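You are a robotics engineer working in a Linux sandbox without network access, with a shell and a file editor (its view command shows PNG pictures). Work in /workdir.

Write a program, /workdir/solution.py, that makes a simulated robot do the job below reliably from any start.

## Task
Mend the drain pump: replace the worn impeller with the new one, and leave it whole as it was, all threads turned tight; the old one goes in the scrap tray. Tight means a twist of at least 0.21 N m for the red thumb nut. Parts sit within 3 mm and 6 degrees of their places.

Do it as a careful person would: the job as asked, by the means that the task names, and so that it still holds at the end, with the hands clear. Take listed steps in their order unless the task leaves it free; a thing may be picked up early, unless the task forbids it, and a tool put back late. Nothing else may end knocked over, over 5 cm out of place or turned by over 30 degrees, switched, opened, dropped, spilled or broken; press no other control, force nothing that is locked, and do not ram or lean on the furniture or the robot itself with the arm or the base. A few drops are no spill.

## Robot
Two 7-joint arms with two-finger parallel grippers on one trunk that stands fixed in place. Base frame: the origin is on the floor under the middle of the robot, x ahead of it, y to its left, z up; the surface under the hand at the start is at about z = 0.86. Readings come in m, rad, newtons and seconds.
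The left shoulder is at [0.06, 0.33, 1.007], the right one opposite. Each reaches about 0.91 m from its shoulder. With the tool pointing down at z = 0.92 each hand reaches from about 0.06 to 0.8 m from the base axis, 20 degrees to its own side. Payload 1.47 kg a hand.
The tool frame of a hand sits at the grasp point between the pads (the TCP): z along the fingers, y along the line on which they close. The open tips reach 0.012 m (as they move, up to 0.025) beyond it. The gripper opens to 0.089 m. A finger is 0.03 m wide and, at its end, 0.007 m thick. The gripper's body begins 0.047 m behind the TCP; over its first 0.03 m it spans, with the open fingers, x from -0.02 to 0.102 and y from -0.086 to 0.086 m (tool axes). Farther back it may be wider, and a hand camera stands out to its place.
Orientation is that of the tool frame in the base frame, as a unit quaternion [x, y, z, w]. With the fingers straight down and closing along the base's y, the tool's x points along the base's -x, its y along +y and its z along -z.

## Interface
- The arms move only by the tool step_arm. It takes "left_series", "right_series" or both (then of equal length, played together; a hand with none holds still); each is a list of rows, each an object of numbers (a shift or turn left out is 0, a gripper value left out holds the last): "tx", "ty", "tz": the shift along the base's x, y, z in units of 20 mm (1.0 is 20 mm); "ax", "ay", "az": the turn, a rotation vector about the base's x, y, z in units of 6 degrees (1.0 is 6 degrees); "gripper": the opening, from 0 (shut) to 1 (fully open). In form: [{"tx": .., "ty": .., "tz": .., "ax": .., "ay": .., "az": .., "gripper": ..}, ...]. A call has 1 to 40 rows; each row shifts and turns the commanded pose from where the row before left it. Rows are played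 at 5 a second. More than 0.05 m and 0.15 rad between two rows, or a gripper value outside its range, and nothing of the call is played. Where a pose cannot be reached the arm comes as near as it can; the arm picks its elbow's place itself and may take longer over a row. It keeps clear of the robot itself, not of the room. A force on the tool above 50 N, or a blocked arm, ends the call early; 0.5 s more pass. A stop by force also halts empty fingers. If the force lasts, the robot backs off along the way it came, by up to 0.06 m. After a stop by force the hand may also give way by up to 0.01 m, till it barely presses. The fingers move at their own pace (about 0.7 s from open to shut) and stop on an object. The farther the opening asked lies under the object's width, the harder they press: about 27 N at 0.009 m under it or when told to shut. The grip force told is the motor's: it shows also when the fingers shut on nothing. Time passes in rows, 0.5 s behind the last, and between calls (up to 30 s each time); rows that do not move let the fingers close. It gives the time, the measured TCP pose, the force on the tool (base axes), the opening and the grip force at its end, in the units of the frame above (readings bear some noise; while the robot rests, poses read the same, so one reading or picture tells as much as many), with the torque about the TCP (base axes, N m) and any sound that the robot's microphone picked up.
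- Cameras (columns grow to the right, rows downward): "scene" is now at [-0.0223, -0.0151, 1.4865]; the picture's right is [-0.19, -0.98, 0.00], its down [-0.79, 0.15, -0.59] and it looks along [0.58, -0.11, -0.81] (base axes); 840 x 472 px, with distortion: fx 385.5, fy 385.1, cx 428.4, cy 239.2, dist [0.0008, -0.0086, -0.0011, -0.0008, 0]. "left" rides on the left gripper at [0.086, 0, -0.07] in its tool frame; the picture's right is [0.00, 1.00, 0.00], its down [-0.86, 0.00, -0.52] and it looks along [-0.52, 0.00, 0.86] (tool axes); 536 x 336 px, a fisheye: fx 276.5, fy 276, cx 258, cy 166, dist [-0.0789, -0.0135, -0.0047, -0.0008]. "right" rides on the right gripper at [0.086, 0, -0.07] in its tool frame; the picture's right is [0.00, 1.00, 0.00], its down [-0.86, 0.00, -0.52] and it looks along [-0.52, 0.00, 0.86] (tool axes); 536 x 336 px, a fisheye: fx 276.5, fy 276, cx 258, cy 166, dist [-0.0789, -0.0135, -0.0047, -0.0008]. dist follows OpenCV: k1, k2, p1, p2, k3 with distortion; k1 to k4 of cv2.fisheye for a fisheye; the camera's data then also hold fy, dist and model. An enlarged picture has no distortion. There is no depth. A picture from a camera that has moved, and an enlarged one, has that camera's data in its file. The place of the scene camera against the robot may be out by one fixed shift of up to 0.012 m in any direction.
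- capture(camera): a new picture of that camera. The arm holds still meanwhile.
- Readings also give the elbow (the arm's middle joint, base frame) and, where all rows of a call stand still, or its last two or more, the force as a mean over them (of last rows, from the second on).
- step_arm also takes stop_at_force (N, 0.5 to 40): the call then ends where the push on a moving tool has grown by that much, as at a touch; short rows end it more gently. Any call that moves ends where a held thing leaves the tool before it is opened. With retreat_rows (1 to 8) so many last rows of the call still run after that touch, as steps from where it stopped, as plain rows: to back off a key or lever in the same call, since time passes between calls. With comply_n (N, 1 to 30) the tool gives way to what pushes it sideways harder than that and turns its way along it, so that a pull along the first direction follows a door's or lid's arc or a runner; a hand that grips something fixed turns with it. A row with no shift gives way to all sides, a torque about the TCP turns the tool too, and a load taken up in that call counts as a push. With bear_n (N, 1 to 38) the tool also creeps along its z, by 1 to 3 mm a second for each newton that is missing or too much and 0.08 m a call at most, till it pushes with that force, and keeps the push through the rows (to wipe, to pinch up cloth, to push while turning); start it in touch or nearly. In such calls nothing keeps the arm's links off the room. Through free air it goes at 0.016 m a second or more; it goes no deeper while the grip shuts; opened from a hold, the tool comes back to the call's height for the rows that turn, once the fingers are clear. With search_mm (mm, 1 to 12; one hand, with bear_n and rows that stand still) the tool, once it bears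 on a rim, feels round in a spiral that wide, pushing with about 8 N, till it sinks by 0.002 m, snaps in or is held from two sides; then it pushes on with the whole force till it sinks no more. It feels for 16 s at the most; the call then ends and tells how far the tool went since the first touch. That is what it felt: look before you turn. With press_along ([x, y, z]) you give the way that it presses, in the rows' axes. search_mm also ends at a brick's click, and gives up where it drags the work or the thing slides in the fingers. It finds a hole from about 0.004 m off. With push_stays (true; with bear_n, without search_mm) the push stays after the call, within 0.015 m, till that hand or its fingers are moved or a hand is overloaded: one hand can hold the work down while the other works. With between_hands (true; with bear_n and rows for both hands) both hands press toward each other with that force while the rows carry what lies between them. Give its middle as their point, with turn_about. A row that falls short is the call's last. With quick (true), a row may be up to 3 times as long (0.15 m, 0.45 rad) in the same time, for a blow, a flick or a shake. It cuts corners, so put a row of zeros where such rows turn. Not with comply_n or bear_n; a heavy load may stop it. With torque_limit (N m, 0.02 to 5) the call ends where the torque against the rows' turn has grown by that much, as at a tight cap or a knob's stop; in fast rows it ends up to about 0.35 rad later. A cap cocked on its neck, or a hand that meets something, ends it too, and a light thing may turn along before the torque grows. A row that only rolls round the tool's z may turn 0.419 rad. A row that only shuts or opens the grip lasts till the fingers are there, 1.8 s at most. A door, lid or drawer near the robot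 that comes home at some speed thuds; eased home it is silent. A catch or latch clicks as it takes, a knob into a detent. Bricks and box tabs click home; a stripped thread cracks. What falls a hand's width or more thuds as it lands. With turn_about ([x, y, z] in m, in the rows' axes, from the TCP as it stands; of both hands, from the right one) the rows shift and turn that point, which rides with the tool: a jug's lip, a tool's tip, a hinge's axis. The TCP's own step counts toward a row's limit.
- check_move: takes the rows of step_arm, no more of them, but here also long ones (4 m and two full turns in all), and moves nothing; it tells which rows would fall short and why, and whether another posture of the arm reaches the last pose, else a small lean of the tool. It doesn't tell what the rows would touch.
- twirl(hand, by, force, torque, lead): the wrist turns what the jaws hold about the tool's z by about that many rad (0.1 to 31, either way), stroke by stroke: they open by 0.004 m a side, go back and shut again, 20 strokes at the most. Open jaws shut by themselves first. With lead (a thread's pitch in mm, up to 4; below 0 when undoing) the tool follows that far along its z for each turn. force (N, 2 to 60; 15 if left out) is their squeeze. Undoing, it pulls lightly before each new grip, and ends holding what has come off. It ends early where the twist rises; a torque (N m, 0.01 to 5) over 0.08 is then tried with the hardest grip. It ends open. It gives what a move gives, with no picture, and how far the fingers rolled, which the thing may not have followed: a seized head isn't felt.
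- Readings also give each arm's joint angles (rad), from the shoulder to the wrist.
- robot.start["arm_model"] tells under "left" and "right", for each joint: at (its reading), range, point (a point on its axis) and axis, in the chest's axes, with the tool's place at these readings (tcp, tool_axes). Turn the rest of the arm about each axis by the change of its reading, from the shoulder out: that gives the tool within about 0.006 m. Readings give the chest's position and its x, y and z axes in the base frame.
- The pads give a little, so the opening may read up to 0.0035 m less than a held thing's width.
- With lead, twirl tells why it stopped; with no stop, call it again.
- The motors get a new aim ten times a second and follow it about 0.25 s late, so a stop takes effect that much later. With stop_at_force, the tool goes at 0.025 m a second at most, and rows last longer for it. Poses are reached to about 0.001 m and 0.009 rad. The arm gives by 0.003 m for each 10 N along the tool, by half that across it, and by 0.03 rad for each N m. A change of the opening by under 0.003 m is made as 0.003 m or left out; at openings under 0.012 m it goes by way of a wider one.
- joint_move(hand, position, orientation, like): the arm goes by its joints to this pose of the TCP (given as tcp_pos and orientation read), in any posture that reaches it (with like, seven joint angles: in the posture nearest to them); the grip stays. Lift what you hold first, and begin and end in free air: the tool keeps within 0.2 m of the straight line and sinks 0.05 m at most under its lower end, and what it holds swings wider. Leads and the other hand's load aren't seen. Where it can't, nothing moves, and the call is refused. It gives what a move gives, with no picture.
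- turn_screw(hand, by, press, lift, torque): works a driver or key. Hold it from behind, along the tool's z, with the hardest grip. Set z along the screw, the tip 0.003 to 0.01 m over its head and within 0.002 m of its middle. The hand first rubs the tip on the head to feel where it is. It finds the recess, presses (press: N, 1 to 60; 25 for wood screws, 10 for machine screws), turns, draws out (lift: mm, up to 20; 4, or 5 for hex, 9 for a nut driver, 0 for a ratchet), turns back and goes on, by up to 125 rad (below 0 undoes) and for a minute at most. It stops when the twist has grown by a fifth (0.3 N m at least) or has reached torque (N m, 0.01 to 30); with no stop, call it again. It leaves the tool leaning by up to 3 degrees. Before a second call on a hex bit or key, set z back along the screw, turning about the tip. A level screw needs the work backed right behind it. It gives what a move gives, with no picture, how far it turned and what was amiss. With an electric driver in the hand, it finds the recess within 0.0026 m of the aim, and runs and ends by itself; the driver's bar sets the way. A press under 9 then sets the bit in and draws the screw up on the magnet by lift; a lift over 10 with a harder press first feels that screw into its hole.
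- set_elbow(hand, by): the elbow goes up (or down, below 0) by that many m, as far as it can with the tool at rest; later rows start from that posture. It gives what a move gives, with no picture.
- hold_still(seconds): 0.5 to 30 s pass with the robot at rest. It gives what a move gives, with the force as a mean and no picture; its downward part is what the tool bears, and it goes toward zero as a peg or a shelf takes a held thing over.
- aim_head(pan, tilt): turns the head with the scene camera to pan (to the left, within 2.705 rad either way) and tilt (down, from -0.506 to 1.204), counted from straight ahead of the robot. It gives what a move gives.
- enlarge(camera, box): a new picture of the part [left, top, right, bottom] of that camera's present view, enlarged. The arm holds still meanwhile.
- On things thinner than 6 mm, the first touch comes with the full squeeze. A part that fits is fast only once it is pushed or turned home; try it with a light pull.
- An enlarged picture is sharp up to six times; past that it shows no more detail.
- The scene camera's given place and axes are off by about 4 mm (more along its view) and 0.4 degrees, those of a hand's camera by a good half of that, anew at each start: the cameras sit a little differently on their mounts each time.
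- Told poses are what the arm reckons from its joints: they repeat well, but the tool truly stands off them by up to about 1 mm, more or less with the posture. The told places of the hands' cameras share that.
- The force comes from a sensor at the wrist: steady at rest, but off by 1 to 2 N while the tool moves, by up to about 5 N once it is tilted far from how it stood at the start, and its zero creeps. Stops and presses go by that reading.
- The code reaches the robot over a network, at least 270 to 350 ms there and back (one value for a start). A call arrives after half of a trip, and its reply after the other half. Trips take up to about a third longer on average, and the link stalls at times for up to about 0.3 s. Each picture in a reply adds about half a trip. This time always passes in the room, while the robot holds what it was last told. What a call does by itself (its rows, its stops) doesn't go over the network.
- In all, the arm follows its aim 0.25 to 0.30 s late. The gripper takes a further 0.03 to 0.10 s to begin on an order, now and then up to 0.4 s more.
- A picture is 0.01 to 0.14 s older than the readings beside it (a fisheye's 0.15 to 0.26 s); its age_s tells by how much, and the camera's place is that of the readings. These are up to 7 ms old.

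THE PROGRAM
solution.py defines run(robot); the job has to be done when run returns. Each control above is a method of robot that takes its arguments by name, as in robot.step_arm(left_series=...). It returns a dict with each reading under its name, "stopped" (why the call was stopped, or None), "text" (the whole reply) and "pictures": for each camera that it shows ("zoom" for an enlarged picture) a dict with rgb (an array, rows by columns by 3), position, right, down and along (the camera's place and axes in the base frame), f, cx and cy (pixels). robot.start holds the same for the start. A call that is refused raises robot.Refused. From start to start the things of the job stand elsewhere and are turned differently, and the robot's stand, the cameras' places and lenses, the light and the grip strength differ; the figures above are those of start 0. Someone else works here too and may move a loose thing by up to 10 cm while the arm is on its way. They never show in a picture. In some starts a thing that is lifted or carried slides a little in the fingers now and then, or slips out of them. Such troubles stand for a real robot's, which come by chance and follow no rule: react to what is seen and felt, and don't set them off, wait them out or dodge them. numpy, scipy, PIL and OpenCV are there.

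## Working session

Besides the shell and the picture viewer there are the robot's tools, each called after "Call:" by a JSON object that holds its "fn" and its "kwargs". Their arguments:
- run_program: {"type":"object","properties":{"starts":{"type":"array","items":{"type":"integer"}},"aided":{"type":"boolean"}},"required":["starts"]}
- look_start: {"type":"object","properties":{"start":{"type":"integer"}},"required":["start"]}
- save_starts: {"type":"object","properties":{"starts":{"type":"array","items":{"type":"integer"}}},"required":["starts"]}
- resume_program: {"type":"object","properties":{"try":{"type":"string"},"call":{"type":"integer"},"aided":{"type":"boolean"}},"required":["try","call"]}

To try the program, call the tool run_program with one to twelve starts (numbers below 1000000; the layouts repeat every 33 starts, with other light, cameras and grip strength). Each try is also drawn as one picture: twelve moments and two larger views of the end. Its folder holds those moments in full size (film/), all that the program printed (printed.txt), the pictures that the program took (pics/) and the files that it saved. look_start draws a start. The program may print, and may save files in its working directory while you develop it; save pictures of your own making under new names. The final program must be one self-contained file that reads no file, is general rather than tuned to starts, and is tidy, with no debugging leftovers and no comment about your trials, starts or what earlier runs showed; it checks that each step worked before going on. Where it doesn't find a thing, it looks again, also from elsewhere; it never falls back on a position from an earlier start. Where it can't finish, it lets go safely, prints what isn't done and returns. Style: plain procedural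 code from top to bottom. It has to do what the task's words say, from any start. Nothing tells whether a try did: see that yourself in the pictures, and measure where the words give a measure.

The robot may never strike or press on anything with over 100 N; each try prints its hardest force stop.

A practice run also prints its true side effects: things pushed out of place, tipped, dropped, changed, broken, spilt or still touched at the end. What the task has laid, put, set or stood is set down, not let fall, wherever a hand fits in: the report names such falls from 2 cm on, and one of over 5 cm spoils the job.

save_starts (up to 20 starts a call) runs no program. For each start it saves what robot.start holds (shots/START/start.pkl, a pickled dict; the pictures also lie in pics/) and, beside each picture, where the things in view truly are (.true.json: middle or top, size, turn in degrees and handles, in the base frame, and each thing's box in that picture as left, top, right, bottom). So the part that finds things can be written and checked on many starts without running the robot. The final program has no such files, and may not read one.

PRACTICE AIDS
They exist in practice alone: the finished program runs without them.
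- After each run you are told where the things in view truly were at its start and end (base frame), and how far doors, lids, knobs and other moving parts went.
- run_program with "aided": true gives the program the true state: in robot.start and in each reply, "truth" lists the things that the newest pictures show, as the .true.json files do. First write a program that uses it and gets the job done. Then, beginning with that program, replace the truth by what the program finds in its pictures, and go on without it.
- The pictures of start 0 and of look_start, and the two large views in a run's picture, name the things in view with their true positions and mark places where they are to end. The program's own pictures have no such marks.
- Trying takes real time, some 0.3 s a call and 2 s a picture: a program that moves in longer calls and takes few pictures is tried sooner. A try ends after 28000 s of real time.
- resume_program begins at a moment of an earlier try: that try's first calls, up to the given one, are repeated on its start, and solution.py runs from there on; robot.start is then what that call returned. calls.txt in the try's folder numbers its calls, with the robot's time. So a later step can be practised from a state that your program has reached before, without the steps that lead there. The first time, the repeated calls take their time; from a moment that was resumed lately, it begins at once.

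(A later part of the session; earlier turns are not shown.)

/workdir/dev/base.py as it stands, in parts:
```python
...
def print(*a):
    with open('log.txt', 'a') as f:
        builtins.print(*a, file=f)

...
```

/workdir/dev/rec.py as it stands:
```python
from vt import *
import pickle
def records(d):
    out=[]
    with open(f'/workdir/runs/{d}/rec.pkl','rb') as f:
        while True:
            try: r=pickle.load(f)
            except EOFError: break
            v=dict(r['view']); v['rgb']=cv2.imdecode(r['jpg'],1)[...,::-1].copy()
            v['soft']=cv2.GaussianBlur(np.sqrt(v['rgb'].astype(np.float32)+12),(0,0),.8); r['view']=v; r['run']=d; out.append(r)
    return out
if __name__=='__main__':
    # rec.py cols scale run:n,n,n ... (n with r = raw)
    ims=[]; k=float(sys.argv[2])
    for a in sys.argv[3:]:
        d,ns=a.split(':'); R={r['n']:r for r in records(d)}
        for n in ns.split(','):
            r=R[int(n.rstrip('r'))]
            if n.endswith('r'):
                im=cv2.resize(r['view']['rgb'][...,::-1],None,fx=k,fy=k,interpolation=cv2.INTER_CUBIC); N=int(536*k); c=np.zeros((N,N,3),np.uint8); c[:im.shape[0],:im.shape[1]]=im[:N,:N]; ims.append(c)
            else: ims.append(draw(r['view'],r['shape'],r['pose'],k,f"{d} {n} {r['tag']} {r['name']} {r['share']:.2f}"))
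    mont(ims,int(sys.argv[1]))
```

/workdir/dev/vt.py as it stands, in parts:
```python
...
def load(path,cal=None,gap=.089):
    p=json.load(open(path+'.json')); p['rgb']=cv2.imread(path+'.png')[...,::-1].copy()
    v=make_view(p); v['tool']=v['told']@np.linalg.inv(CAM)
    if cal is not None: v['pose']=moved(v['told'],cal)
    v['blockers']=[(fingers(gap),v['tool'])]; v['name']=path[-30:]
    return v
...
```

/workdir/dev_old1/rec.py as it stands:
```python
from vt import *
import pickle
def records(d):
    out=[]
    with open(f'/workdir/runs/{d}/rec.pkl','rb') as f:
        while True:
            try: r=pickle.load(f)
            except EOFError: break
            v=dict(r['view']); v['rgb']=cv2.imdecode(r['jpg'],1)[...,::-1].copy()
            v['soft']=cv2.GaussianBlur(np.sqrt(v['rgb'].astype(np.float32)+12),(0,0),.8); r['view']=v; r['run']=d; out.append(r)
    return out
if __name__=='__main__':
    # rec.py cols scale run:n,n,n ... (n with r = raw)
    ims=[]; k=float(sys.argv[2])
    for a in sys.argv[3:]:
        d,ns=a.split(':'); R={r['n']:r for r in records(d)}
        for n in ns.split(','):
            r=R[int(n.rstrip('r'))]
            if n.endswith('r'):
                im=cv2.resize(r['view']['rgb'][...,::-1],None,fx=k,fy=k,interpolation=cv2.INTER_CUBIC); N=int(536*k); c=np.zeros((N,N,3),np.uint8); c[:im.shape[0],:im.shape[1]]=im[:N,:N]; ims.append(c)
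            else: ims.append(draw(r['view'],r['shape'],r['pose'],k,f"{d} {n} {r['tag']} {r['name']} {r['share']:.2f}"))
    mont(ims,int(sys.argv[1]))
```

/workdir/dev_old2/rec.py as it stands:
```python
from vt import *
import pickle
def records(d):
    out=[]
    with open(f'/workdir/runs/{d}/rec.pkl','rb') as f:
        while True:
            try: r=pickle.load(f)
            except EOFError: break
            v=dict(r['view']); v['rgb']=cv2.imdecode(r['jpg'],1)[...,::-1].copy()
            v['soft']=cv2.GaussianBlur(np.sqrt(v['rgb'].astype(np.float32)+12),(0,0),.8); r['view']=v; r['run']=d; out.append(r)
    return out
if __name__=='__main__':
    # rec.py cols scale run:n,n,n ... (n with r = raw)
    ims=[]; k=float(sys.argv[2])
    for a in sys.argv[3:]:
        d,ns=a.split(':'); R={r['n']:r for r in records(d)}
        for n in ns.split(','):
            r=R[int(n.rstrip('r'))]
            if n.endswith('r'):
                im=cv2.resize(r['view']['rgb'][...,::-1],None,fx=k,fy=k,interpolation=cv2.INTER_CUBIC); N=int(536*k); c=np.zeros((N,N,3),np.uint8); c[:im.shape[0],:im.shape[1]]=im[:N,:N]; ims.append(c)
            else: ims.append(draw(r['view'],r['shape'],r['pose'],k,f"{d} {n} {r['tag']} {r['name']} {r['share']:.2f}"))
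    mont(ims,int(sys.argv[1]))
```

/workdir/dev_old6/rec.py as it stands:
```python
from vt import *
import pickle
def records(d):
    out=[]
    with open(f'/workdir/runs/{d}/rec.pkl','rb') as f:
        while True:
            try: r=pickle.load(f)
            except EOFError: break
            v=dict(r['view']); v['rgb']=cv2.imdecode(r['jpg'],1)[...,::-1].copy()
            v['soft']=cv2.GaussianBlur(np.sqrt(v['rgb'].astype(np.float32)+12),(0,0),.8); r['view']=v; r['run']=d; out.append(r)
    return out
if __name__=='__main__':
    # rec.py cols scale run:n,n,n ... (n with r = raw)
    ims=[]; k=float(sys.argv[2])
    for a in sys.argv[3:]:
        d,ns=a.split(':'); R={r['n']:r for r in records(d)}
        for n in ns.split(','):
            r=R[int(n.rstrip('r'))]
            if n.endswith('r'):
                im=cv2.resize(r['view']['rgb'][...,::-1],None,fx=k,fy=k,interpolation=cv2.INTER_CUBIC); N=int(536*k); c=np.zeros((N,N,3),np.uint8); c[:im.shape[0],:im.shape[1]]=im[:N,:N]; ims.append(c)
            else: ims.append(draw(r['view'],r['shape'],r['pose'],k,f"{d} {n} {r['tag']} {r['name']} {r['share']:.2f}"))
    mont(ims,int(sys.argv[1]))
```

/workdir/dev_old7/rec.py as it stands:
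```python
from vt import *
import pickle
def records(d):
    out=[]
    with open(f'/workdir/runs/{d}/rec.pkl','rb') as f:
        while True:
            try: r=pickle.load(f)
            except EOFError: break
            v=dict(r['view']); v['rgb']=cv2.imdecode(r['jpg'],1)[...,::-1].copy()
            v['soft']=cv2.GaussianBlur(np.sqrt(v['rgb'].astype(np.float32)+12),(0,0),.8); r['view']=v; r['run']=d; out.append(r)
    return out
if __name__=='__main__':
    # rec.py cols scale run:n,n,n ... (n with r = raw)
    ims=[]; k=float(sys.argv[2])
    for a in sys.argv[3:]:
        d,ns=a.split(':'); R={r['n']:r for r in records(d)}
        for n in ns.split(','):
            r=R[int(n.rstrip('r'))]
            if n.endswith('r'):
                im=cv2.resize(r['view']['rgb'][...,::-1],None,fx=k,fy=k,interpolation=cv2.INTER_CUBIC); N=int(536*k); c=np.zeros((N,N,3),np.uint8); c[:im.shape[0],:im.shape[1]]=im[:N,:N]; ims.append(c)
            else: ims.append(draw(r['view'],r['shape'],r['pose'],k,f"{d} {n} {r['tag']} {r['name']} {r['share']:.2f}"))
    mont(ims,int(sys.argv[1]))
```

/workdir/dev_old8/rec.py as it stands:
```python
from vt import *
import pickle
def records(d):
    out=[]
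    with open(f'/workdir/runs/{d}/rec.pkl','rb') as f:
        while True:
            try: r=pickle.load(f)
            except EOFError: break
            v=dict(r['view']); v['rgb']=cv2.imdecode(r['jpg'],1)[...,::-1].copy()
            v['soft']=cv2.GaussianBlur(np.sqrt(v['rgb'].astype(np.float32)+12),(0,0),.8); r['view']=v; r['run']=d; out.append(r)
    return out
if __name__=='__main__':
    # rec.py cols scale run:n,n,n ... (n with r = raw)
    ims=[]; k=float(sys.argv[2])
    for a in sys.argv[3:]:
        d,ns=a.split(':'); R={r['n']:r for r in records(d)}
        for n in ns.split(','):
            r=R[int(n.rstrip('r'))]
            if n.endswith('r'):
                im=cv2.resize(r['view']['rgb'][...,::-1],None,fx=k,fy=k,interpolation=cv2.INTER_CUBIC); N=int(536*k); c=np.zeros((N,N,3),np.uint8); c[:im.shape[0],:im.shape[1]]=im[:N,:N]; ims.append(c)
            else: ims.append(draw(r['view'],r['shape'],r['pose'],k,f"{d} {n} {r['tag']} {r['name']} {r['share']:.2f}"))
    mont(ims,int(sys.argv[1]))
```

Call:
{"fn": "run_program", "kwargs": {"starts": [408,412,413,414,415,416,417,418,419,420,421,422], "aided": true}}

```text
start 408: the program ran to its end; ended at 1262 s after 595 calls; force stops 0; side effects: none; picture: runs/051_start408/film.png
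truly, at the start (base frame, m): drain pump motor middle [0.523, -0.169, 0.934], turned -80.0 degrees; new impeller middle [0.394, 0.041, 0.877], turned 88.0 degrees; pump cover middle [0.512, -0.171, 0.976], turned -80.0 degrees; red thumb nut middle [0.514, -0.117, 0.995], turned -80.0 degrees; red thumb nut middle [0.532, -0.221, 0.995], turned -80.0 degrees; drain scrap top [0.535, 0.06, 0.864], turned 90.0 degrees; spares dish middle [0.394, 0.041, 0.866], turned 88.0 degrees; scrap tray middle [0.535, 0.06, 0.866], turned 90.0 degrees; button back middle [0.618, -0.066, 0.862], turned 90.0 degrees; button back middle [0.629, -0.021, 0.862], turned 90.0 degrees; silver bangle middle [0.65, 0.09, 0.864], turned 90.0 degrees; button back middle [0.647, -0.099, 0.862], turned 90.0 degrees; pump leaflet middle [0.432, -0.598, 0.993], turned -85.0 degrees; button back middle [0.626, -0.156, 0.862], turned 90.0 degrees
truly, at the end (base frame, m): drain pump motor middle [0.521, -0.169, 0.934], turned -80.0 degrees; new impeller middle [0.522, -0.169, 0.943], turned 102.0 degrees; pump cover middle [0.511, -0.171, 0.976], turned -80.0 degrees; red thumb nut middle [0.512, -0.117, 0.995], turned -126.0 degrees; red thumb nut middle [0.531, -0.221, 0.995], turned -155.0 degrees; worn impeller middle [0.536, 0.06, 0.877], turned 156.0 degrees; drain scrap top [0.535, 0.06, 0.864], turned 90.0 degrees; pump leaflet middle [0.432, -0.598, 0.993], turned -85.0 degrees
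truly, parts that move: button press ram slides from 0 (shut) to 92 (open) mm: -0 at the start, -0 to -0 on the way, -0 at the end
The nuts bear 0.38 and 0.37 N m.

start 412: the program ran to its end; ended at 1344 s after 632 calls; force stops 0; side effects: none; picture: runs/051_start412/film.png
truly, at the start (base frame, m): drain pump motor middle [0.406, -0.114, 0.934], turned -39.0 degrees; new impeller middle [0.34, 0.137, 0.877], turned 95.0 degrees; pump cover middle [0.399, -0.122, 0.976], turned -39.0 degrees; red thumb nut middle [0.365, -0.08, 0.995], turned -39.0 degrees; red thumb nut middle [0.447, -0.147, 0.995], turned -39.0 degrees; drain scrap top [0.485, 0.11, 0.864], turned 90.0 degrees; pump leaflet middle [0.404, -0.467, 0.993], turned -94.0 degrees; spares dish middle [0.34, 0.137, 0.866], turned 95.0 degrees; button back middle [0.576, -0.106, 0.862], turned 90.0 degrees; button back middle [0.568, -0.016, 0.862], turned 90.0 degrees; button back middle [0.597, -0.049, 0.862], turned 90.0 degrees; scrap tray middle [0.485, 0.11, 0.866], turned 90.0 degrees; empty bobbin middle [0.64, -0.2, 0.866], turned 90.0 degrees; empty bobbin middle [0.64, -0.235, 0.866], turned 90.0 degrees; red thread spool middle [0.63, -0.33, 0.885], turned 90.0 degrees; cloth button shell middle [0.631, -0.083, 0.862], turned 90.0 degrees
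truly, at the end (base frame, m): drain pump motor middle [0.405, -0.115, 0.934], turned -39.0 degrees; new impeller middle [0.406, -0.115, 0.943], turned 137.0 degrees; pump cover middle [0.399, -0.122, 0.976], turned -39.0 degrees; red thumb nut middle [0.364, -0.081, 0.995], turned -91.0 degrees; red thumb nut middle [0.446, -0.148, 0.995], turned -78.0 degrees; worn impeller middle [0.486, 0.11, 0.877], turned 159.0 degrees; drain scrap top [0.485, 0.11, 0.864], turned 90.0 degrees; pump leaflet middle [0.404, -0.467, 0.993], turned -94.0 degrees; ironing press dial middle [0.519, 0.61, 0.893], turned to 0.0 degrees (shut 0.0, open 150.0)
truly, parts that move: ironing press dial turns from 0 (shut) to 150 (open) degrees: 0 at the start, 0 to 0 on the way, 0 at the end; button press ram slides from 0 (shut) to 92 (open) mm: -0 at the start, -0 to -0 on the way, -0 at the end
The nuts bear 0.37 and 0.39 N m.

start 413: the program ran to its end; ended at 1322 s after 629 calls; force stops 0; side effects: none; picture: runs/051_start413/film.png
truly, at the start (base frame, m): drain pump motor middle [0.478, 0.031, 0.934], turned -77.0 degrees; new impeller middle [0.38, 0.233, 0.877], turned 85.0 degrees; pump cover middle [0.467, 0.028, 0.976], turned -77.0 degrees; red thumb nut middle [0.466, 0.082, 0.995], turned -77.0 degrees; red thumb nut middle [0.489, -0.021, 0.995], turned -77.0 degrees; drain scrap top [0.535, 0.21, 0.864], turned 90.0 degrees; spares dish middle [0.38, 0.233, 0.866], turned 85.0 degrees; scrap tray middle [0.535, 0.21, 0.866], turned 90.0 degrees; button back middle [0.629, 0.129, 0.862], turned 90.0 degrees; button back middle [0.618, 0.084, 0.862], turned 90.0 degrees; silver bangle middle [0.65, 0.24, 0.864], turned 90.0 degrees
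truly, at the end (base frame, m): drain pump motor middle [0.474, 0.031, 0.934], turned -79.0 degrees; new impeller middle [0.475, 0.031, 0.943], turned 164.0 degrees; lint strainer middle [0.474, 0.031, 0.953], turned -80.0 degrees; pump cover middle [0.464, 0.029, 0.976], turned -79.0 degrees; red thumb nut middle [0.464, 0.083, 0.995], turned -128.0 degrees; red thumb nut middle [0.485, -0.021, 0.995], turned -143.0 degrees; worn impeller middle [0.535, 0.209, 0.877], turned 174.0 degrees; drain scrap top [0.535, 0.21, 0.864], turned 90.0 degrees; pump leaflet middle [0.439, -0.476, 0.993], turned -85.0 degrees
truly, parts that move: button press ram slides from 0 (shut) to 92 (open) mm: -0 at the start, -0 to -0 on the way, -0 at the end; bobbin winder power switch turns from 0 (shut) to 50 (open) degrees: -0 at the start, -0 to -0 on the way, -0 at the end
put back the cover: the cover is no longer there
The nuts bear 0.37 and 0.43 N m.

start 414: the program ran to its end; ended at 1230 s after 573 calls; force stops 0; side effects: none; picture: runs/051_start414/film.png
truly, at the start (base frame, m): drain pump motor middle [0.472, -0.019, 0.934], turned -86.0 degrees; new impeller middle [0.408, 0.148, 0.877], turned 93.0 degrees; pump cover middle [0.461, -0.02, 0.976], turned -86.0 degrees; red thumb nut middle [0.468, 0.033, 0.995], turned -86.0 degrees; red thumb nut middle [0.476, -0.072, 0.995], turned -86.0 degrees; drain scrap top [0.535, 0.16, 0.864], turned 90.0 degrees; spares dish middle [0.408, 0.148, 0.866], turned 93.0 degrees; scrap tray middle [0.535, 0.16, 0.866], turned 90.0 degrees; pump leaflet middle [0.45, -0.432, 0.993], turned -93.0 degrees; button back middle [0.629, 0.079, 0.862], turned 90.0 degrees; silver bangle middle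 [0.65, 0.19, 0.864], turned 90.0 degrees; button back middle [0.618, 0.034, 0.862], turned 90.0 degrees; button back middle [0.626, -0.056, 0.862], turned 90.0 degrees
truly, at the end (base frame, m): drain pump motor middle [0.474, -0.021, 0.934], turned -88.0 degrees; new impeller middle [0.475, -0.021, 0.943], turned 93.0 degrees; pump cover middle [0.464, -0.021, 0.976], turned -88.0 degrees; red thumb nut middle [0.472, 0.032, 0.995], turned -108.0 degrees; red thumb nut middle [0.476, -0.074, 0.995], turned 180.0 degrees; worn impeller middle [0.535, 0.158, 0.877], turned 135.0 degrees; drain scrap top [0.535, 0.16, 0.864], turned 90.0 degrees; pump leaflet middle [0.45, -0.432, 0.993], turned -93.0 degrees
truly, parts that move: button press ram slides from 0 (shut) to 92 (open) mm: -0 at the start, -0 to -0 on the way, -0 at the end
The nuts bear 0.42 and 0.35 N m.

start 415: the program ran to its end; ended at 1212 s after 567 calls; force stops 0; side effects: none; picture: runs/051_start415/film.png
truly, at the start (base frame, m): drain pump motor middle [0.548, -0.065, 0.934], turned -84.0 degrees; new impeller middle [0.557, 0.281, 0.877], turned 99.0 degrees; pump cover middle [0.537, -0.066, 0.976], turned -84.0 degrees; red thumb nut middle [0.542, -0.013, 0.995], turned -84.0 degrees; red thumb nut middle [0.554, -0.118, 0.995], turned -84.0 degrees; drain scrap top [0.586, 0.12, 0.864], turned 82.0 degrees; pump leaflet middle [0.501, -0.406, 0.993], turned -89.0 degrees
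truly, at the end (base frame, m): drain pump motor middle [0.547, -0.065, 0.934], turned -83.0 degrees; new impeller middle [0.548, -0.065, 0.943], turned -21.0 degrees; lint strainer middle [0.548, -0.065, 0.953], turned -83.0 degrees; pump cover middle [0.537, -0.066, 0.977], turned -83.0 degrees; red thumb nut middle [0.541, -0.012, 0.997], turned 111.0 degrees; red thumb nut middle [0.554, -0.118, 0.995], turned -115.0 degrees; worn impeller middle [0.586, 0.118, 0.877], turned 166.0 degrees; drain scrap top [0.586, 0.12, 0.864], turned 82.0 degrees; pump leaflet middle [0.501, -0.406, 0.993], turned -89.0 degrees
truly, parts that move: button press ram slides from 0 (shut) to 92 (open) mm: -0 at the start, -0 to -0 on the way, -0 at the end; ultrasonic cleaner start button slides from 0 (shut) to 3 (open) mm: -0 at the start, -0 to -0 on the way, -0 at the end
put back the cover: the fingers missed the cover
put back the cover: the cover is out of reach of the right hand
The nuts bear 0.42 and 0.48 N m.

start 416: the program ran to its end; ended at 2100 s after 1074 calls; force stops 0; side effects: none; picture: runs/051_start416/film.png
truly, at the start (base frame, m): drain pump motor middle [0.367, -0.077, 0.934], turned -132.0 degrees; new impeller middle [0.346, 0.117, 0.877], turned 107.0 degrees; pump cover middle [0.359, -0.07, 0.976], turned -132.0 degrees; red thumb nut middle [0.403, -0.038, 0.995], turned -132.0 degrees; red thumb nut middle [0.332, -0.117, 0.995], turned -132.0 degrees; drain scrap top [0.485, 0.11, 0.864], turned 90.0 degrees; spares dish middle [0.346, 0.117, 0.866], turned 107.0 degrees; scrap tray middle [0.485, 0.11, 0.866], turned 90.0 degrees; button back middle [0.579, 0.029, 0.862], turned 90.0 degrees; silver bangle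 middle [0.6, 0.14, 0.864], turned 90.0 degrees; button back middle [0.568, -0.016, 0.862], turned 90.0 degrees; folded glasses middle [0.6, 0.28, 0.881], turned -100.0 degrees; button back middle [0.576, -0.106, 0.862], turned 90.0 degrees; cloth button shell middle [0.622, 0.002, 0.862], turned 90.0 degrees; cloth button shell middle [0.638, 0.048, 0.862], turned 90.0 degrees; button back middle [0.597, -0.049, 0.862], turned 90.0 degrees
truly, at the end (base frame, m): drain pump motor middle [0.368, -0.077, 0.934], turned -132.0 degrees; new impeller middle [0.368, -0.077, 0.943], turned 49.0 degrees; lint strainer middle [0.336, -0.108, 0.981], turned -116.0 degrees; pump cover middle [0.496, -0.221, 0.898], turned -66.0 degrees; red thumb nut middle [0.324, -0.22, 0.868], turned 176.0 degrees; red thumb nut middle [0.341, -0.285, 0.868], turned -162.0 degrees; worn impeller middle [0.486, 0.11, 0.877], turned 163.0 degrees; drain scrap top [0.485, 0.11, 0.864], turned 90.0 degrees; pump leaflet middle [0.386, -0.581, 0.993], turned -96.0 degrees; ironing press dial middle [0.519, 0.61, 0.893], turned to 0.0 degrees (shut 0.0, open 150.0)
truly, parts that move: ironing press dial turns from 0 (shut) to 150 (open) degrees: 0 at the start, 0 to 0 on the way, 0 at the end; button press ram slides from 0 (shut) to 92 (open) mm: -0 at the start, -0 to -0 on the way, -0 at the end
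put back the strainer: the strainer slipped out of the fingers
put back the strainer: the strainer is not where it seems to be
put back the strainer: the strainer is not where it seems to be
put back the strainer: the strainer is not where it seems to be
put back the strainer: the strainer is not where it seems to be
put back the strainer: the strainer is not where it seems to be
put back the strainer: the strainer is not where it seems to be
put back the strainer: the strainer is not where it seems to be
put back the strainer: the strainer is not where it seems to be
put back the strainer: the strainer is not where it seems to be
put back the strainer: the strainer is not where it seems to be
put back the strainer: the strainer is not where it seems to be
Not done: put back the strainer; put back the cover; screw on the first nut; screw on the second nut; tighten the nuts

start 417: the program ran to its end; ended at 1196 s after 567 calls; force stops 0; side effects: none; picture: runs/051_start417/film.png
truly, at the start (base frame, m): drain pump motor middle [0.455, -0.147, 0.934], turned -87.0 degrees; new impeller middle [0.463, 0.096, 0.877], turned 92.0 degrees; pump cover middle [0.444, -0.148, 0.976], turned -87.0 degrees; red thumb nut middle [0.452, -0.094, 0.995], turned -87.0 degrees; red thumb nut middle [0.458, -0.2, 0.995], turned -87.0 degrees; drain scrap top [0.585, 0.06, 0.864], turned 90.0 degrees; spares dish middle [0.463, 0.096, 0.866], turned 92.0 degrees; scrap tray middle [0.585, 0.06, 0.866], turned 90.0 degrees
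truly, at the end (base frame, m): drain pump motor middle [0.452, -0.149, 0.934], turned -87.0 degrees; new impeller middle [0.452, -0.149, 0.943], turned 94.0 degrees; pump cover middle [0.441, -0.15, 0.976], turned -87.0 degrees; red thumb nut middle [0.449, -0.096, 0.995], turned -132.0 degrees; red thumb nut middle [0.455, -0.202, 0.995], turned -158.0 degrees; worn impeller middle [0.585, 0.059, 0.877], turned 158.0 degrees; drain scrap top [0.585, 0.06, 0.864], turned 90.0 degrees; pump leaflet middle [0.501, -0.552, 0.993], turned -86.0 degrees
truly, parts that move: button press ram slides from 0 (shut) to 92 (open) mm: -0 at the start, -0 to -0 on the way, -0 at the end
The nuts bear 0.37 and 0.35 N m.

start 418: the program ran to its end; ended at 1115 s after 532 calls; force stops 0; side effects: none; picture: runs/051_start418/film.png
truly, at the start (base frame, m): drain pump motor middle [0.411, -0.184, 0.934], turned -112.0 degrees; new impeller middle [0.358, 0.143, 0.877], turned 91.0 degrees; pump cover middle [0.4, -0.18, 0.976], turned -112.0 degrees; red thumb nut middle [0.43, -0.135, 0.995], turned -112.0 degrees; red thumb nut middle [0.391, -0.233, 0.995], turned -112.0 degrees; drain scrap top [0.431, -0.019, 0.864], turned -1.0 degrees; scrap tray middle [0.431, -0.019, 0.866], turned -1.0 degrees; spares dish middle [0.358, 0.143, 0.866], turned 91.0 degrees; button back middle [0.529, -0.021, 0.862], turned 90.0 degrees; button back middle [0.518, -0.066, 0.862], turned 90.0 degrees; silver bangle middle [0.55, 0.09, 0.864], turned 90.0 degrees; button press ram middle [0.73, -0.12, 1.123], slid to -0.0 (shut 0.0, open 0.092); cloth button shell middle [0.572, -0.048, 0.862], turned 90.0 degrees; button back middle [0.547, -0.099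, 0.862], turned 90.0 degrees; cloth button shell middle [0.588, -0.002, 0.862], turned 90.0 degrees; button back middle [0.526, -0.156, 0.862], turned 90.0 degrees
truly, at the end (base frame, m): drain pump motor middle [0.411, -0.183, 0.934], turned -112.0 degrees; new impeller middle [0.411, -0.183, 0.943], turned 69.0 degrees; pump cover middle [0.401, -0.179, 0.976], turned -112.0 degrees; red thumb nut middle [0.43, -0.134, 0.995], turned -152.0 degrees; red thumb nut middle [0.391, -0.232, 0.995], turned 176.0 degrees; worn impeller middle [0.431, -0.019, 0.877], turned -135.0 degrees; drain scrap top [0.431, -0.019, 0.864], turned -1.0 degrees; pump leaflet middle [0.335, -0.608, 0.993], turned -88.0 degrees; ironing press dial middle [0.469, 0.56, 0.893], turned to 0.0 degrees (shut 0.0, open 150.0)
truly, parts that move: button press ram slides from 0 (shut) to 92 (open) mm: -0 at the start, -0 to -0 on the way, -0 at the end; ironing press dial turns from 0 (shut) to 150 (open) degrees: 0 at the start, 0 to 0 on the way, 0 at the end; ultrasonic cleaner start button slides from 0 (shut) to 3 (open) mm: -0 at the start, -0 to -0 on the way, -0 at the end
The nuts bear 0.39 and 0.41 N m.

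start 419: the program ran to its end; ended at 1153 s after 546 calls; force stops 0; side effects: none; picture: runs/051_start419/film.png
truly, at the start (base frame, m): drain pump motor middle [0.347, -0.166, 0.934], turned -88.0 degrees; new impeller middle [0.354, 0.11, 0.877], turned 105.0 degrees; pump cover middle [0.336, -0.167, 0.976], turned -88.0 degrees; red thumb nut middle [0.345, -0.113, 0.995], turned -88.0 degrees; red thumb nut middle [0.349, -0.219, 0.995], turned -88.0 degrees; drain scrap top [0.489, -0.056, 0.864], turned -79.0 degrees; pump leaflet middle [0.391, -0.571, 0.993], turned -95.0 degrees; spares dish middle [0.354, 0.11, 0.866], turned 105.0 degrees; scrap tray middle [0.489, -0.056, 0.866], turned -79.0 degrees; button back middle [0.568, -0.016, 0.862], turned 90.0 degrees
truly, at the end (base frame, m): drain pump motor middle [0.346, -0.167, 0.934], turned -88.0 degrees; new impeller middle [0.346, -0.167, 0.943], turned 93.0 degrees; pump cover middle [0.336, -0.167, 0.976], turned -88.0 degrees; red thumb nut middle [0.344, -0.114, 0.995], turned -143.0 degrees; red thumb nut middle [0.348, -0.22, 0.995], turned -150.0 degrees; worn impeller middle [0.49, -0.056, 0.877], turned -142.0 degrees; drain scrap top [0.489, -0.056, 0.864], turned -79.0 degrees; pump leaflet middle [0.391, -0.571, 0.993], turned -95.0 degrees; ironing press dial middle [0.519, 0.61, 0.893], turned to 0.0 degrees (shut 0.0, open 150.0)
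truly, parts that move: ironing press dial turns from 0 (shut) to 150 (open) degrees: 0 at the start, 0 to 0 on the way, 0 at the end; button press ram slides from 0 (shut) to 92 (open) mm: -0 at the start, -0 to -0 on the way, -0 at the end
The nuts bear 0.36 and 0.38 N m.

start 420: the program ran to its end; ended at 1161 s after 554 calls; force stops 0; side effects: none; picture: runs/051_start420/film.png
truly, at the start (base frame, m): drain pump motor middle [0.459, -0.056, 0.934], turned -124.0 degrees; new impeller middle [0.399, 0.251, 0.877], turned 87.0 degrees; pump cover middle [0.45, -0.05, 0.976], turned -124.0 degrees; red thumb nut middle [0.489, -0.013, 0.995], turned -124.0 degrees; red thumb nut middle [0.429, -0.1, 0.995], turned -124.0 degrees; drain scrap top [0.535, 0.21, 0.864], turned 90.0 degrees; spares dish middle [0.399, 0.251, 0.866], turned 87.0 degrees; pump leaflet middle [0.439, -0.4, 0.993], turned -83.0 degrees; scrap tray middle [0.535, 0.21, 0.866], turned 90.0 degrees
truly, at the end (base frame, m): drain pump motor middle [0.459, -0.056, 0.934], turned -124.0 degrees; new impeller middle [0.459, -0.056, 0.943], turned 118.0 degrees; lint strainer middle [0.459, -0.055, 0.953], turned -124.0 degrees; pump cover middle [0.45, -0.051, 0.976], turned -124.0 degrees; red thumb nut middle [0.489, -0.012, 0.995], turned -160.0 degrees; red thumb nut middle [0.429, -0.1, 0.995], turned -157.0 degrees; worn impeller middle [0.535, 0.211, 0.877], turned -159.0 degrees; drain scrap top [0.535, 0.21, 0.864], turned 90.0 degrees; pump leaflet middle [0.439, -0.4, 0.993], turned -83.0 degrees
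The nuts bear 0.36 and 0.37 N m.

start 421: the program ran to its end; ended at 1234 s after 578 calls; force stops 0; side effects: none; picture: runs/051_start421/film.png
truly, at the start (base frame, m): drain pump motor middle [0.321, -0.067, 0.934], turned -75.0 degrees; new impeller middle [0.295, 0.155, 0.877], turned 104.0 degrees; pump cover middle [0.311, -0.07, 0.976], turned -75.0 degrees; red thumb nut middle [0.307, -0.016, 0.995], turned -75.0 degrees; red thumb nut middle [0.335, -0.118, 0.995], turned -75.0 degrees; drain scrap top [0.435, 0.16, 0.864], turned 90.0 degrees; scrap tray middle [0.435, 0.16, 0.866], turned 90.0 degrees; spares dish middle [0.295, 0.155, 0.866], turned 104.0 degrees; button back middle [0.526, -0.056, 0.862], turned 90.0 degrees; red thread spool middle [0.58, -0.28, 0.885], turned 90.0 degrees; button back middle [0.529, 0.079, 0.862], turned 90.0 degrees; empty bobbin middle [0.59, -0.185, 0.866], turned 90.0 degrees; button back middle [0.518, 0.034, 0.862], turned 90.0 degrees; empty bobbin middle [0.59, -0.15, 0.866], turned 90.0 degrees; empty bobbin middle [0.59, -0.22, 0.866], turned 90.0 degrees; silver bangle middle [0.55, 0.19, 0.864], turned 90.0 degrees
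truly, at the end (base frame, m): drain pump motor middle [0.32, -0.067, 0.934], turned -75.0 degrees; new impeller middle [0.32, -0.067, 0.943], turned 103.0 degrees; pump cover middle [0.31, -0.07, 0.976], turned -75.0 degrees; red thumb nut middle [0.306, -0.016, 0.995], turned -124.0 degrees; red thumb nut middle [0.334, -0.118, 0.995], turned -126.0 degrees; worn impeller middle [0.437, 0.159, 0.877], turned 165.0 degrees; drain scrap top [0.435, 0.16, 0.864], turned 90.0 degrees; ironing press dial middle [0.469, 0.66, 0.893], turned to 0.0 degrees (shut 0.0, open 150.0); measuring jug middle [0.58, -0.51, 0.932], turned -120.0 degrees
truly, parts that move: button press ram slides from 0 (shut) to 92 (open) mm: -0 at the start, -0 to -0 on the way, -0 at the end; ironing press dial turns from 0 (shut) to 150 (open) degrees: 0 at the start, 0 to 0 on the way, 0 at the end
put the worn impeller in the tray: the worn impeller does not come out
The nuts bear 0.35 and 0.37 N m.

start 422: the program ran to its end; ended at 1154 s after 532 calls; force stops 0; side effects: none; picture: runs/051_start422/film.png
truly, at the start (base frame, m): drain pump motor middle [0.35, -0.191, 0.934], turned -140.0 degrees; new impeller middle [0.296, 0.034, 0.877], turned 65.0 degrees; pump cover middle [0.343, -0.183, 0.976], turned -140.0 degrees; red thumb nut middle [0.391, -0.157, 0.995], turned -140.0 degrees; red thumb nut middle [0.31, -0.225, 0.995], turned -153.0 degrees; drain scrap top [0.435, 0.01, 0.864], turned 90.0 degrees; spares dish middle [0.296, 0.034, 0.866], turned 65.0 degrees; scrap tray middle [0.435, 0.01, 0.866], turned 90.0 degrees; silver bangle middle [0.55, 0.04, 0.864], turned 90.0 degrees; button back middle [0.529, -0.071, 0.862],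 turned 90.0 degrees; button back middle [0.518, -0.116, 0.862], turned 90.0 degrees; pump leaflet middle [0.341, -0.583, 0.993], turned -82.0 degrees; folded glasses middle [0.55, 0.18, 0.881], turned -100.0 degrees; cloth button shell middle [0.588, -0.052, 0.862], turned 90.0 degrees; cloth button shell middle [0.572, -0.098, 0.862], turned 90.0 degrees; button back middle [0.547, -0.149, 0.862], turned 90.0 degrees
truly, at the end (base frame, m): drain pump motor middle [0.351, -0.191, 0.934], turned -140.0 degrees; new impeller middle [0.351, -0.191, 0.943], turned 43.0 degrees; pump cover middle [0.344, -0.182, 0.976], turned -140.0 degrees; red thumb nut middle [0.391, -0.157, 0.995], turned 179.0 degrees; red thumb nut middle [0.31, -0.225, 0.995], turned -128.0 degrees; worn impeller middle [0.438, 0.01, 0.877], turned -130.0 degrees; drain scrap top [0.435, 0.01, 0.864], turned 90.0 degrees; pump leaflet middle [0.341, -0.583, 0.993], turned -82.0 degrees; ironing press dial middle [0.469, 0.51, 0.893], turned to -0.0 degrees (shut 0.0, open 150.0); press plate middle [0.672, 0.68, 1.118], turned to 61.8 degrees (shut 0.0, open 62.0)
truly, parts that move: ironing press dial turns from 0 (shut) to 150 (open) degrees: -0 at the start, -0 to -0 on the way, -0 at the end; button press ram slides from 0 (shut) to 92 (open) mm: -0 at the start, -0 to -0 on the way, -0 at the end; press plate turns from 0 (shut) to 62 (open) degrees: 61.8 at the start, 61.8 to 61.8 on the way, 61.8 at the end; ultrasonic cleaner start button slides from 0 (shut) to 3 (open) mm: -0 at the start, -0 to -0 on the way, -0 at the end
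The nuts bear 0.34 and 0.35 N m.
```

```bash
cd /workdir; f=runs/051_start416/log.txt; n=$(grep -n "slipped out" $f | head -1 | cut -d: -f1); sed -n "$((n-8)),$((n+50))p" $f | grep -v LEAF | cut -c1-200 | head -36; grep -E "fallen" $f | grep -E "at=\[3[0-9][0-9]\.[0-9], -(1|[5-9])" | awk 'NR%3==0' | cut -c1-150 | head -5
```

```text
  [275] t=602 r n=1 p=[396.4, -219.6, 1050.6] yaw=48.2 e=[0.0, -0.1, 0.6] F=[0.1, 0.0, 0.2] T=[-0.02, 0.01, 0.0] g=32.0  
  [276] t=606 r n=18 p=[396.3, -220.0, 965.7] yaw=48.1 e=[-0.1, -0.5, 0.7] F=[-0.1, 0.0, 0.3] T=[-0.01, -0.02, 0.0] g=32.0 {'stop_at_force': 8} 
  <38> glance strainer share=0.98 at=[396.5, -219.5, 859.9] yaw=-87.0 tilt=0.1 err=[-0.5, 0.5, -0.1] dyaw=-0.0 truetilt=0
  [278] t=608 r n=1 p=[396.5, -219.5, 944.1] yaw=48.1 e=[-0.0, 0.0, 0.1] F=[0.2, 0.2, 0.2] T=[-0.04, 0.02, 0.0] g=32.0  
  [279] t=610 r n=5 p=[396.7, -219.5, 919.6] yaw=48.1 e=[0.2, 0.0, -0.4] F=[-0.1, -0.1, 0.1] T=[0.01, -0.02, -0.01] g=32.0 {'stop_at_force': 6} 
  [280] t=612 r n=2 p=[396.8, -219.6, 919.8] yaw=48.1 e=[0.2, -0.1, 0.0] F=[0.1, -0.2, 0.3] T=[-0.01, 0.01, 0.0] g=15.6  
  [281] t=613 r n=3 p=[396.4, -219.5, 940.6] yaw=48.1 e=[-0.2, 0.0, 0.8] F=[0.0, 0.0, 0.1] T=[-0.01, 0.0, -0.01] g=15.6  
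  [282] t=616 r n=11 p=[337.1, -77.4, 1089.4] yaw=2.8 e=[0.0, 0.0, 0.0] F=[0.4, -0.2, 0.1] T=[0.01, 0.05, -0.01] g=3.6  stopped in row 11 (right hand): the held thing left the tool
!!!!! TROUBLE put back the strainer the strainer slipped out of the fingers ['put_in:1506', 'lower_into_pump:1472', 'find:1194', 'travel:703', 'go:681', 'check_hold:662']
  [283] t=618 r n=2 p=[337.0, -77.0, 1089.4] yaw=2.8 e=[-0.1, 0.4, 0.0] F=[-0.1, -0.1, 0.2] T=[0.0, -0.02, 0.0] g=40.4  
  [286] t=620 r n=2 p=[336.9, -77.2, 1090.2] yaw=2.8 e=[-0.2, 0.2, 0.2] F=[0.0, -0.2, 0.0] T=[0.0, -0.01, -0.01] g=40.4 {'stop_at_force': 12} 
  [289] t=624 r n=7 p=[354.5, -60.4, 1104.8] yaw=-52.1 e=[-0.2, 0.3, -0.2] F=[0.1, -0.1, 0.1] T=[-0.01, 0.0, -0.01] g=70.4  
  [293] t=628 r n=12 p=[352.3, -89.3, 1104.6] yaw=39.8 e=[0.7, -0.1, -0.4] F=[0.0, 0.1, -0.1] T=[-0.03, 0.0, -0.01] g=70.4  
  [297] t=633 r n=12 p=[379.3, -91.9, 1104.8] yaw=131.4 e=[-0.9, -0.4, -0.2] F=[-0.6, -0.3, 0.2] T=[0.04, -0.08, -0.01] g=70.4  
  <39> fallen strainer share=0.36 at=[327.6, -121.6, 960.7] yaw=-136.8 tilt=34.2 err=[-2.3, -2.2, -1.3] dyaw=-20.8 truetilt=63
  <40> fallen strainer share=0.36 at=[327.6, -121.6, 960.7] yaw=-136.8 tilt=34.2 err=[-2.3, -2.2, -1.3] dyaw=-20.8 truetilt=63
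  <41> fallen strainer share=0.36 at=[327.6, -121.6, 960.7] yaw=-136.8 tilt=34.2 err=[-2.3, -2.2, -1.3] dyaw=-20.8 truetilt=63
DROP fits 0.36 0.37 34
  [301] t=650 r n=22 p=[324.9, -61.6, 1104.5] yaw=-49.7 e=[0.8, 0.4, -0.5] F=[-0.1, -0.3, -0.3] T=[0.01, -0.02, 0.0] g=70.4  
  [305] t=654 r n=12 p=[322.7, -89.7, 1104.2] yaw=42.5 e=[0.3, 0.9, -0.8] F=[-0.1, 0.1, 0.0] T=[-0.02, -0.02, -0.01] g=70.4  
  [309] t=659 r n=12 p=[351.9, -91.1, 1104.5] yaw=134.4 e=[0.8, 0.4, -0.5] F=[0.2, -0.1, -0.1] T=[0.0, 0.01, -0.01] g=70.4  
  <42> fallen strainer share=0.31 at=[305.3, -135.1, 878.3] yaw=-131.6 tilt=12.8 err=[-31.8, -22.1, -80.3] dyaw=-15.6 truetilt=63
  <43> fallen strainer share=0.31 at=[305.3, -135.1, 878.3] yaw=-131.6 tilt=12.8 err=[-31.8, -22.1, -80.3] dyaw=-15.6 truetilt=63
  <44> fallen strainer share=0.31 at=[305.3, -135.1, 878.3] yaw=-131.6 tilt=12.8 err=[-31.8, -22.1, -80.3] dyaw=-15.6 truetilt=63
DROP fits 0.31 0.31 13
  [313] t=674 r n=12 p=[315.3, -96.6, 1139.8] yaw=42.1 e=[0.3, 0.7, -0.2] F=[0.1, 0.1, -0.1] T=[-0.02, 0.02, -0.01] g=70.4  
  <45> scan strainer share=0.52 at=[294.5, -175.3, 887.4] yaw=57.5 tilt=88.3 err=[-29.6, -47.6, -92.9] dyaw=173.5 truetilt=63
  <46> scan strainer share=0.50 at=[306.4, -155.6, 888.1] yaw=0.0 tilt=0.0 err=[-29.6, -47.6, -69.9] dyaw=116.0 truetilt=63
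  [317] t=681 r n=14 p=[364.2, -88.5, 1139.7] yaw=157.3 e=[-0.6, 0.4, -0.3] F=[0.1, 0.1, 0.1] T=[-0.04, 0.0, 0.0] g=70.4  
  <47> scan strainer share=0.66 at=[389.8, -125.2, 888.8] yaw=31.4 tilt=92.9 err=[33.0, -27.0, -93.4] dyaw=147.4 truetilt=63
  <48> scan strainer share=0.57 at=[369.0, -135.0, 887.6] yaw=0.0 tilt=0.0 err=[33.0, -27.0, -70.4] dyaw=116.0 truetilt=63
  [321] t=691 r n=28 p=[327.7, -49.0, 1139.2] yaw=-72.2 e=[-0.3, -0.4, -0.8] F=[0.1, 0.0, -0.1] T=[-0.03, 0.01, -0.01] g=70.4  
  <49> scan strainer share=0.76 at=[374.9, -146.8, 888.6] yaw=-45.8 tilt=93.8 err=[21.7, -23.6, -93.9] dyaw=70.2 truetilt=63
  <50> scan strainer share=0.62 at=[357.7, -131.6, 887.1] yaw=0.0 tilt=0.0 err=[21.7, -23.6, -70.9] dyaw=116.0 truetilt=63
  [325] t=700 r n=21 p=[323.8, 1.0, 1139.4] yaw=99.8 e=[0.1, -0.7, -0.6] F=[0.1, 0.1, -0.3] T=[-0.03, 0.0, 0.0] g=70.4  
  <51> scan strainer share=0.50 at=[314.3, -219.7, 887.7] yaw=138.6 tilt=90.0 err=[-6.1, -94.8, -93.3] dyaw=-105.4 truetilt=63
  <41> fallen strainer share=0.36 at=[327.6, -121.6, 960.7] yaw=-136.8 tilt=34.2 err=[-2.3, -2.2, -1.3] dyaw=-20.8 truetilt=63
  <44> fallen strainer share=0.31 at=[305.3, -135.1, 878.3] yaw=-131.6 tilt=12.8 err=[-31.8, -22.1, -80.3] dyaw=-15.6 truetilt=63
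  <59> fallen strainer share=0.31 at=[356.2, -90.1, 907.0] yaw=-13.8 tilt=96.5 err=[-2.1, 22.9, -76.6] dyaw=102.2 truetilt=63
  <62> fallen strainer share=0.37 at=[331.3, -116.1, 962.9] yaw=-129.9 tilt=23.2 err=[1.3, -1.4, 3.0] dyaw=-13.9 truetilt=63
  <65> fallen strainer share=0.28 at=[304.1, -136.4, 874.8] yaw=-131.9 tilt=14.8 err=[-32.5, -22.6, -84.0] dyaw=-15.9 truetilt=63
```

```bash
cd /workdir/dev; python rec.py 3 0.7 051_start416:39,40,41 2>&1 | tail -2; python - <<'EOF'
import pickle
f=open('/workdir/runs/051_start416/rec.pkl','rb')
while 1:
    r=pickle.load(f)
    if r['n']==39: print([t for t in r['truth'] if 'strainer' in t['name'] or 'motor' in t['name']]); break
EOF
```

```text
[{'name': 'drain pump motor', 'centre': [0.368, -0.077, 0.934], 'size': [0.16, 0.11, 0.148], 'yaw': -132.0, 'tilt': 0, 'foot_top_z': [0.86, 1.008]}, {'name': 'lint strainer', 'centre': [0.336, -0.108, 0.981], 'size': [0.067, 0.067, 0.046], 'yaw': -116.0, 'tilt': 63, 'foot_top_z': [0.941, 1.022]}]
```

View /workdir/tmp/a.png

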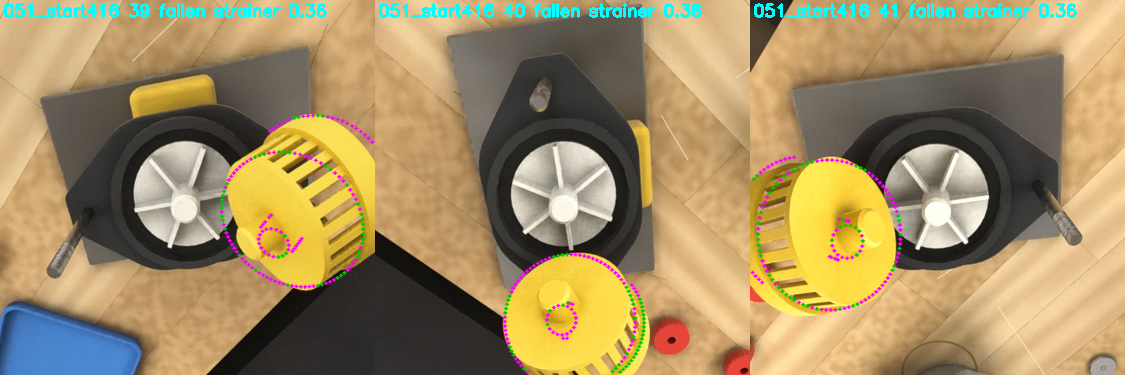

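```bash
cd /workdir; for f in $(grep -l "slipped out" runs/*/log.txt); do if ! grep -q "^DROP\[" $f && ! grep -q "DROPS\|tumble practice\|induced" $(dirname $f)/solution.py; then grep -E "^  \[|slipped out" $f | grep -B3 "slipped out" | awk -v r=$(basename $(dirname $f)) '/slipped/{print r, s, $3,$4,$5,$6; s=""; next} /^--/{next} {s=s" | "$2" "$4" "int(substr($5,4))","int($6)","int($7)}'; fi; done | cut -c1-190 | tail -32
```

```text
019_start1  | t=241 n=2 378,-73,1025 | t=243 n=9 377,-73,1040 | t=245 n=6 377,-72,1034 take off the second
026_start34  | t=288 n=2 384,-22,1014 | t=291 n=11 384,-21,1044 | t=293 n=5 384,-22,1106 take off the cover
027_start81  | t=1651 n=1 532,-93,989 | t=1653 n=1 533,-93,990 | t=1654 n=13 533,-93,989 fit the new impeller
027_start90  | t=304 n=2 458,-56,1015 | t=307 n=11 458,-56,1046 | t=309 n=5 457,-56,1106 take off the cover
032_start216  | t=416 n=2 473,-19,1015 | t=419 n=11 473,-20,1046 | t=420 n=5 473,-20,1092 take off the cover
032_start216  | t=451 n=2 473,-15,1037 | t=454 n=11 473,-16,1068 | t=456 n=3 474,-16,1107 take off the cover
038_start267  | t=678 n=2 537,-217,936 | t=680 n=3 536,-217,956 | t=682 n=13 529,-214,1105 put back the cover
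038_start267  | t=927 n=2 523,-20,887 | t=929 n=3 524,-19,907 | t=930 n=16 523,-20,1031 screw on the second
038_start283  | t=733 n=2 439,186,937 | t=734 n=3 439,186,957 | t=736 n=16 438,187,1087 put back the cover
038_start284  | t=710 n=2 460,-203,887 | t=711 n=3 459,-203,907 | t=714 n=13 414,-119,1089 screw on the first
051_start416  | t=612 n=2 396,-219,919 | t=613 n=3 396,-219,940 | t=616 n=11 337,-77,1089 put back the strainer
```

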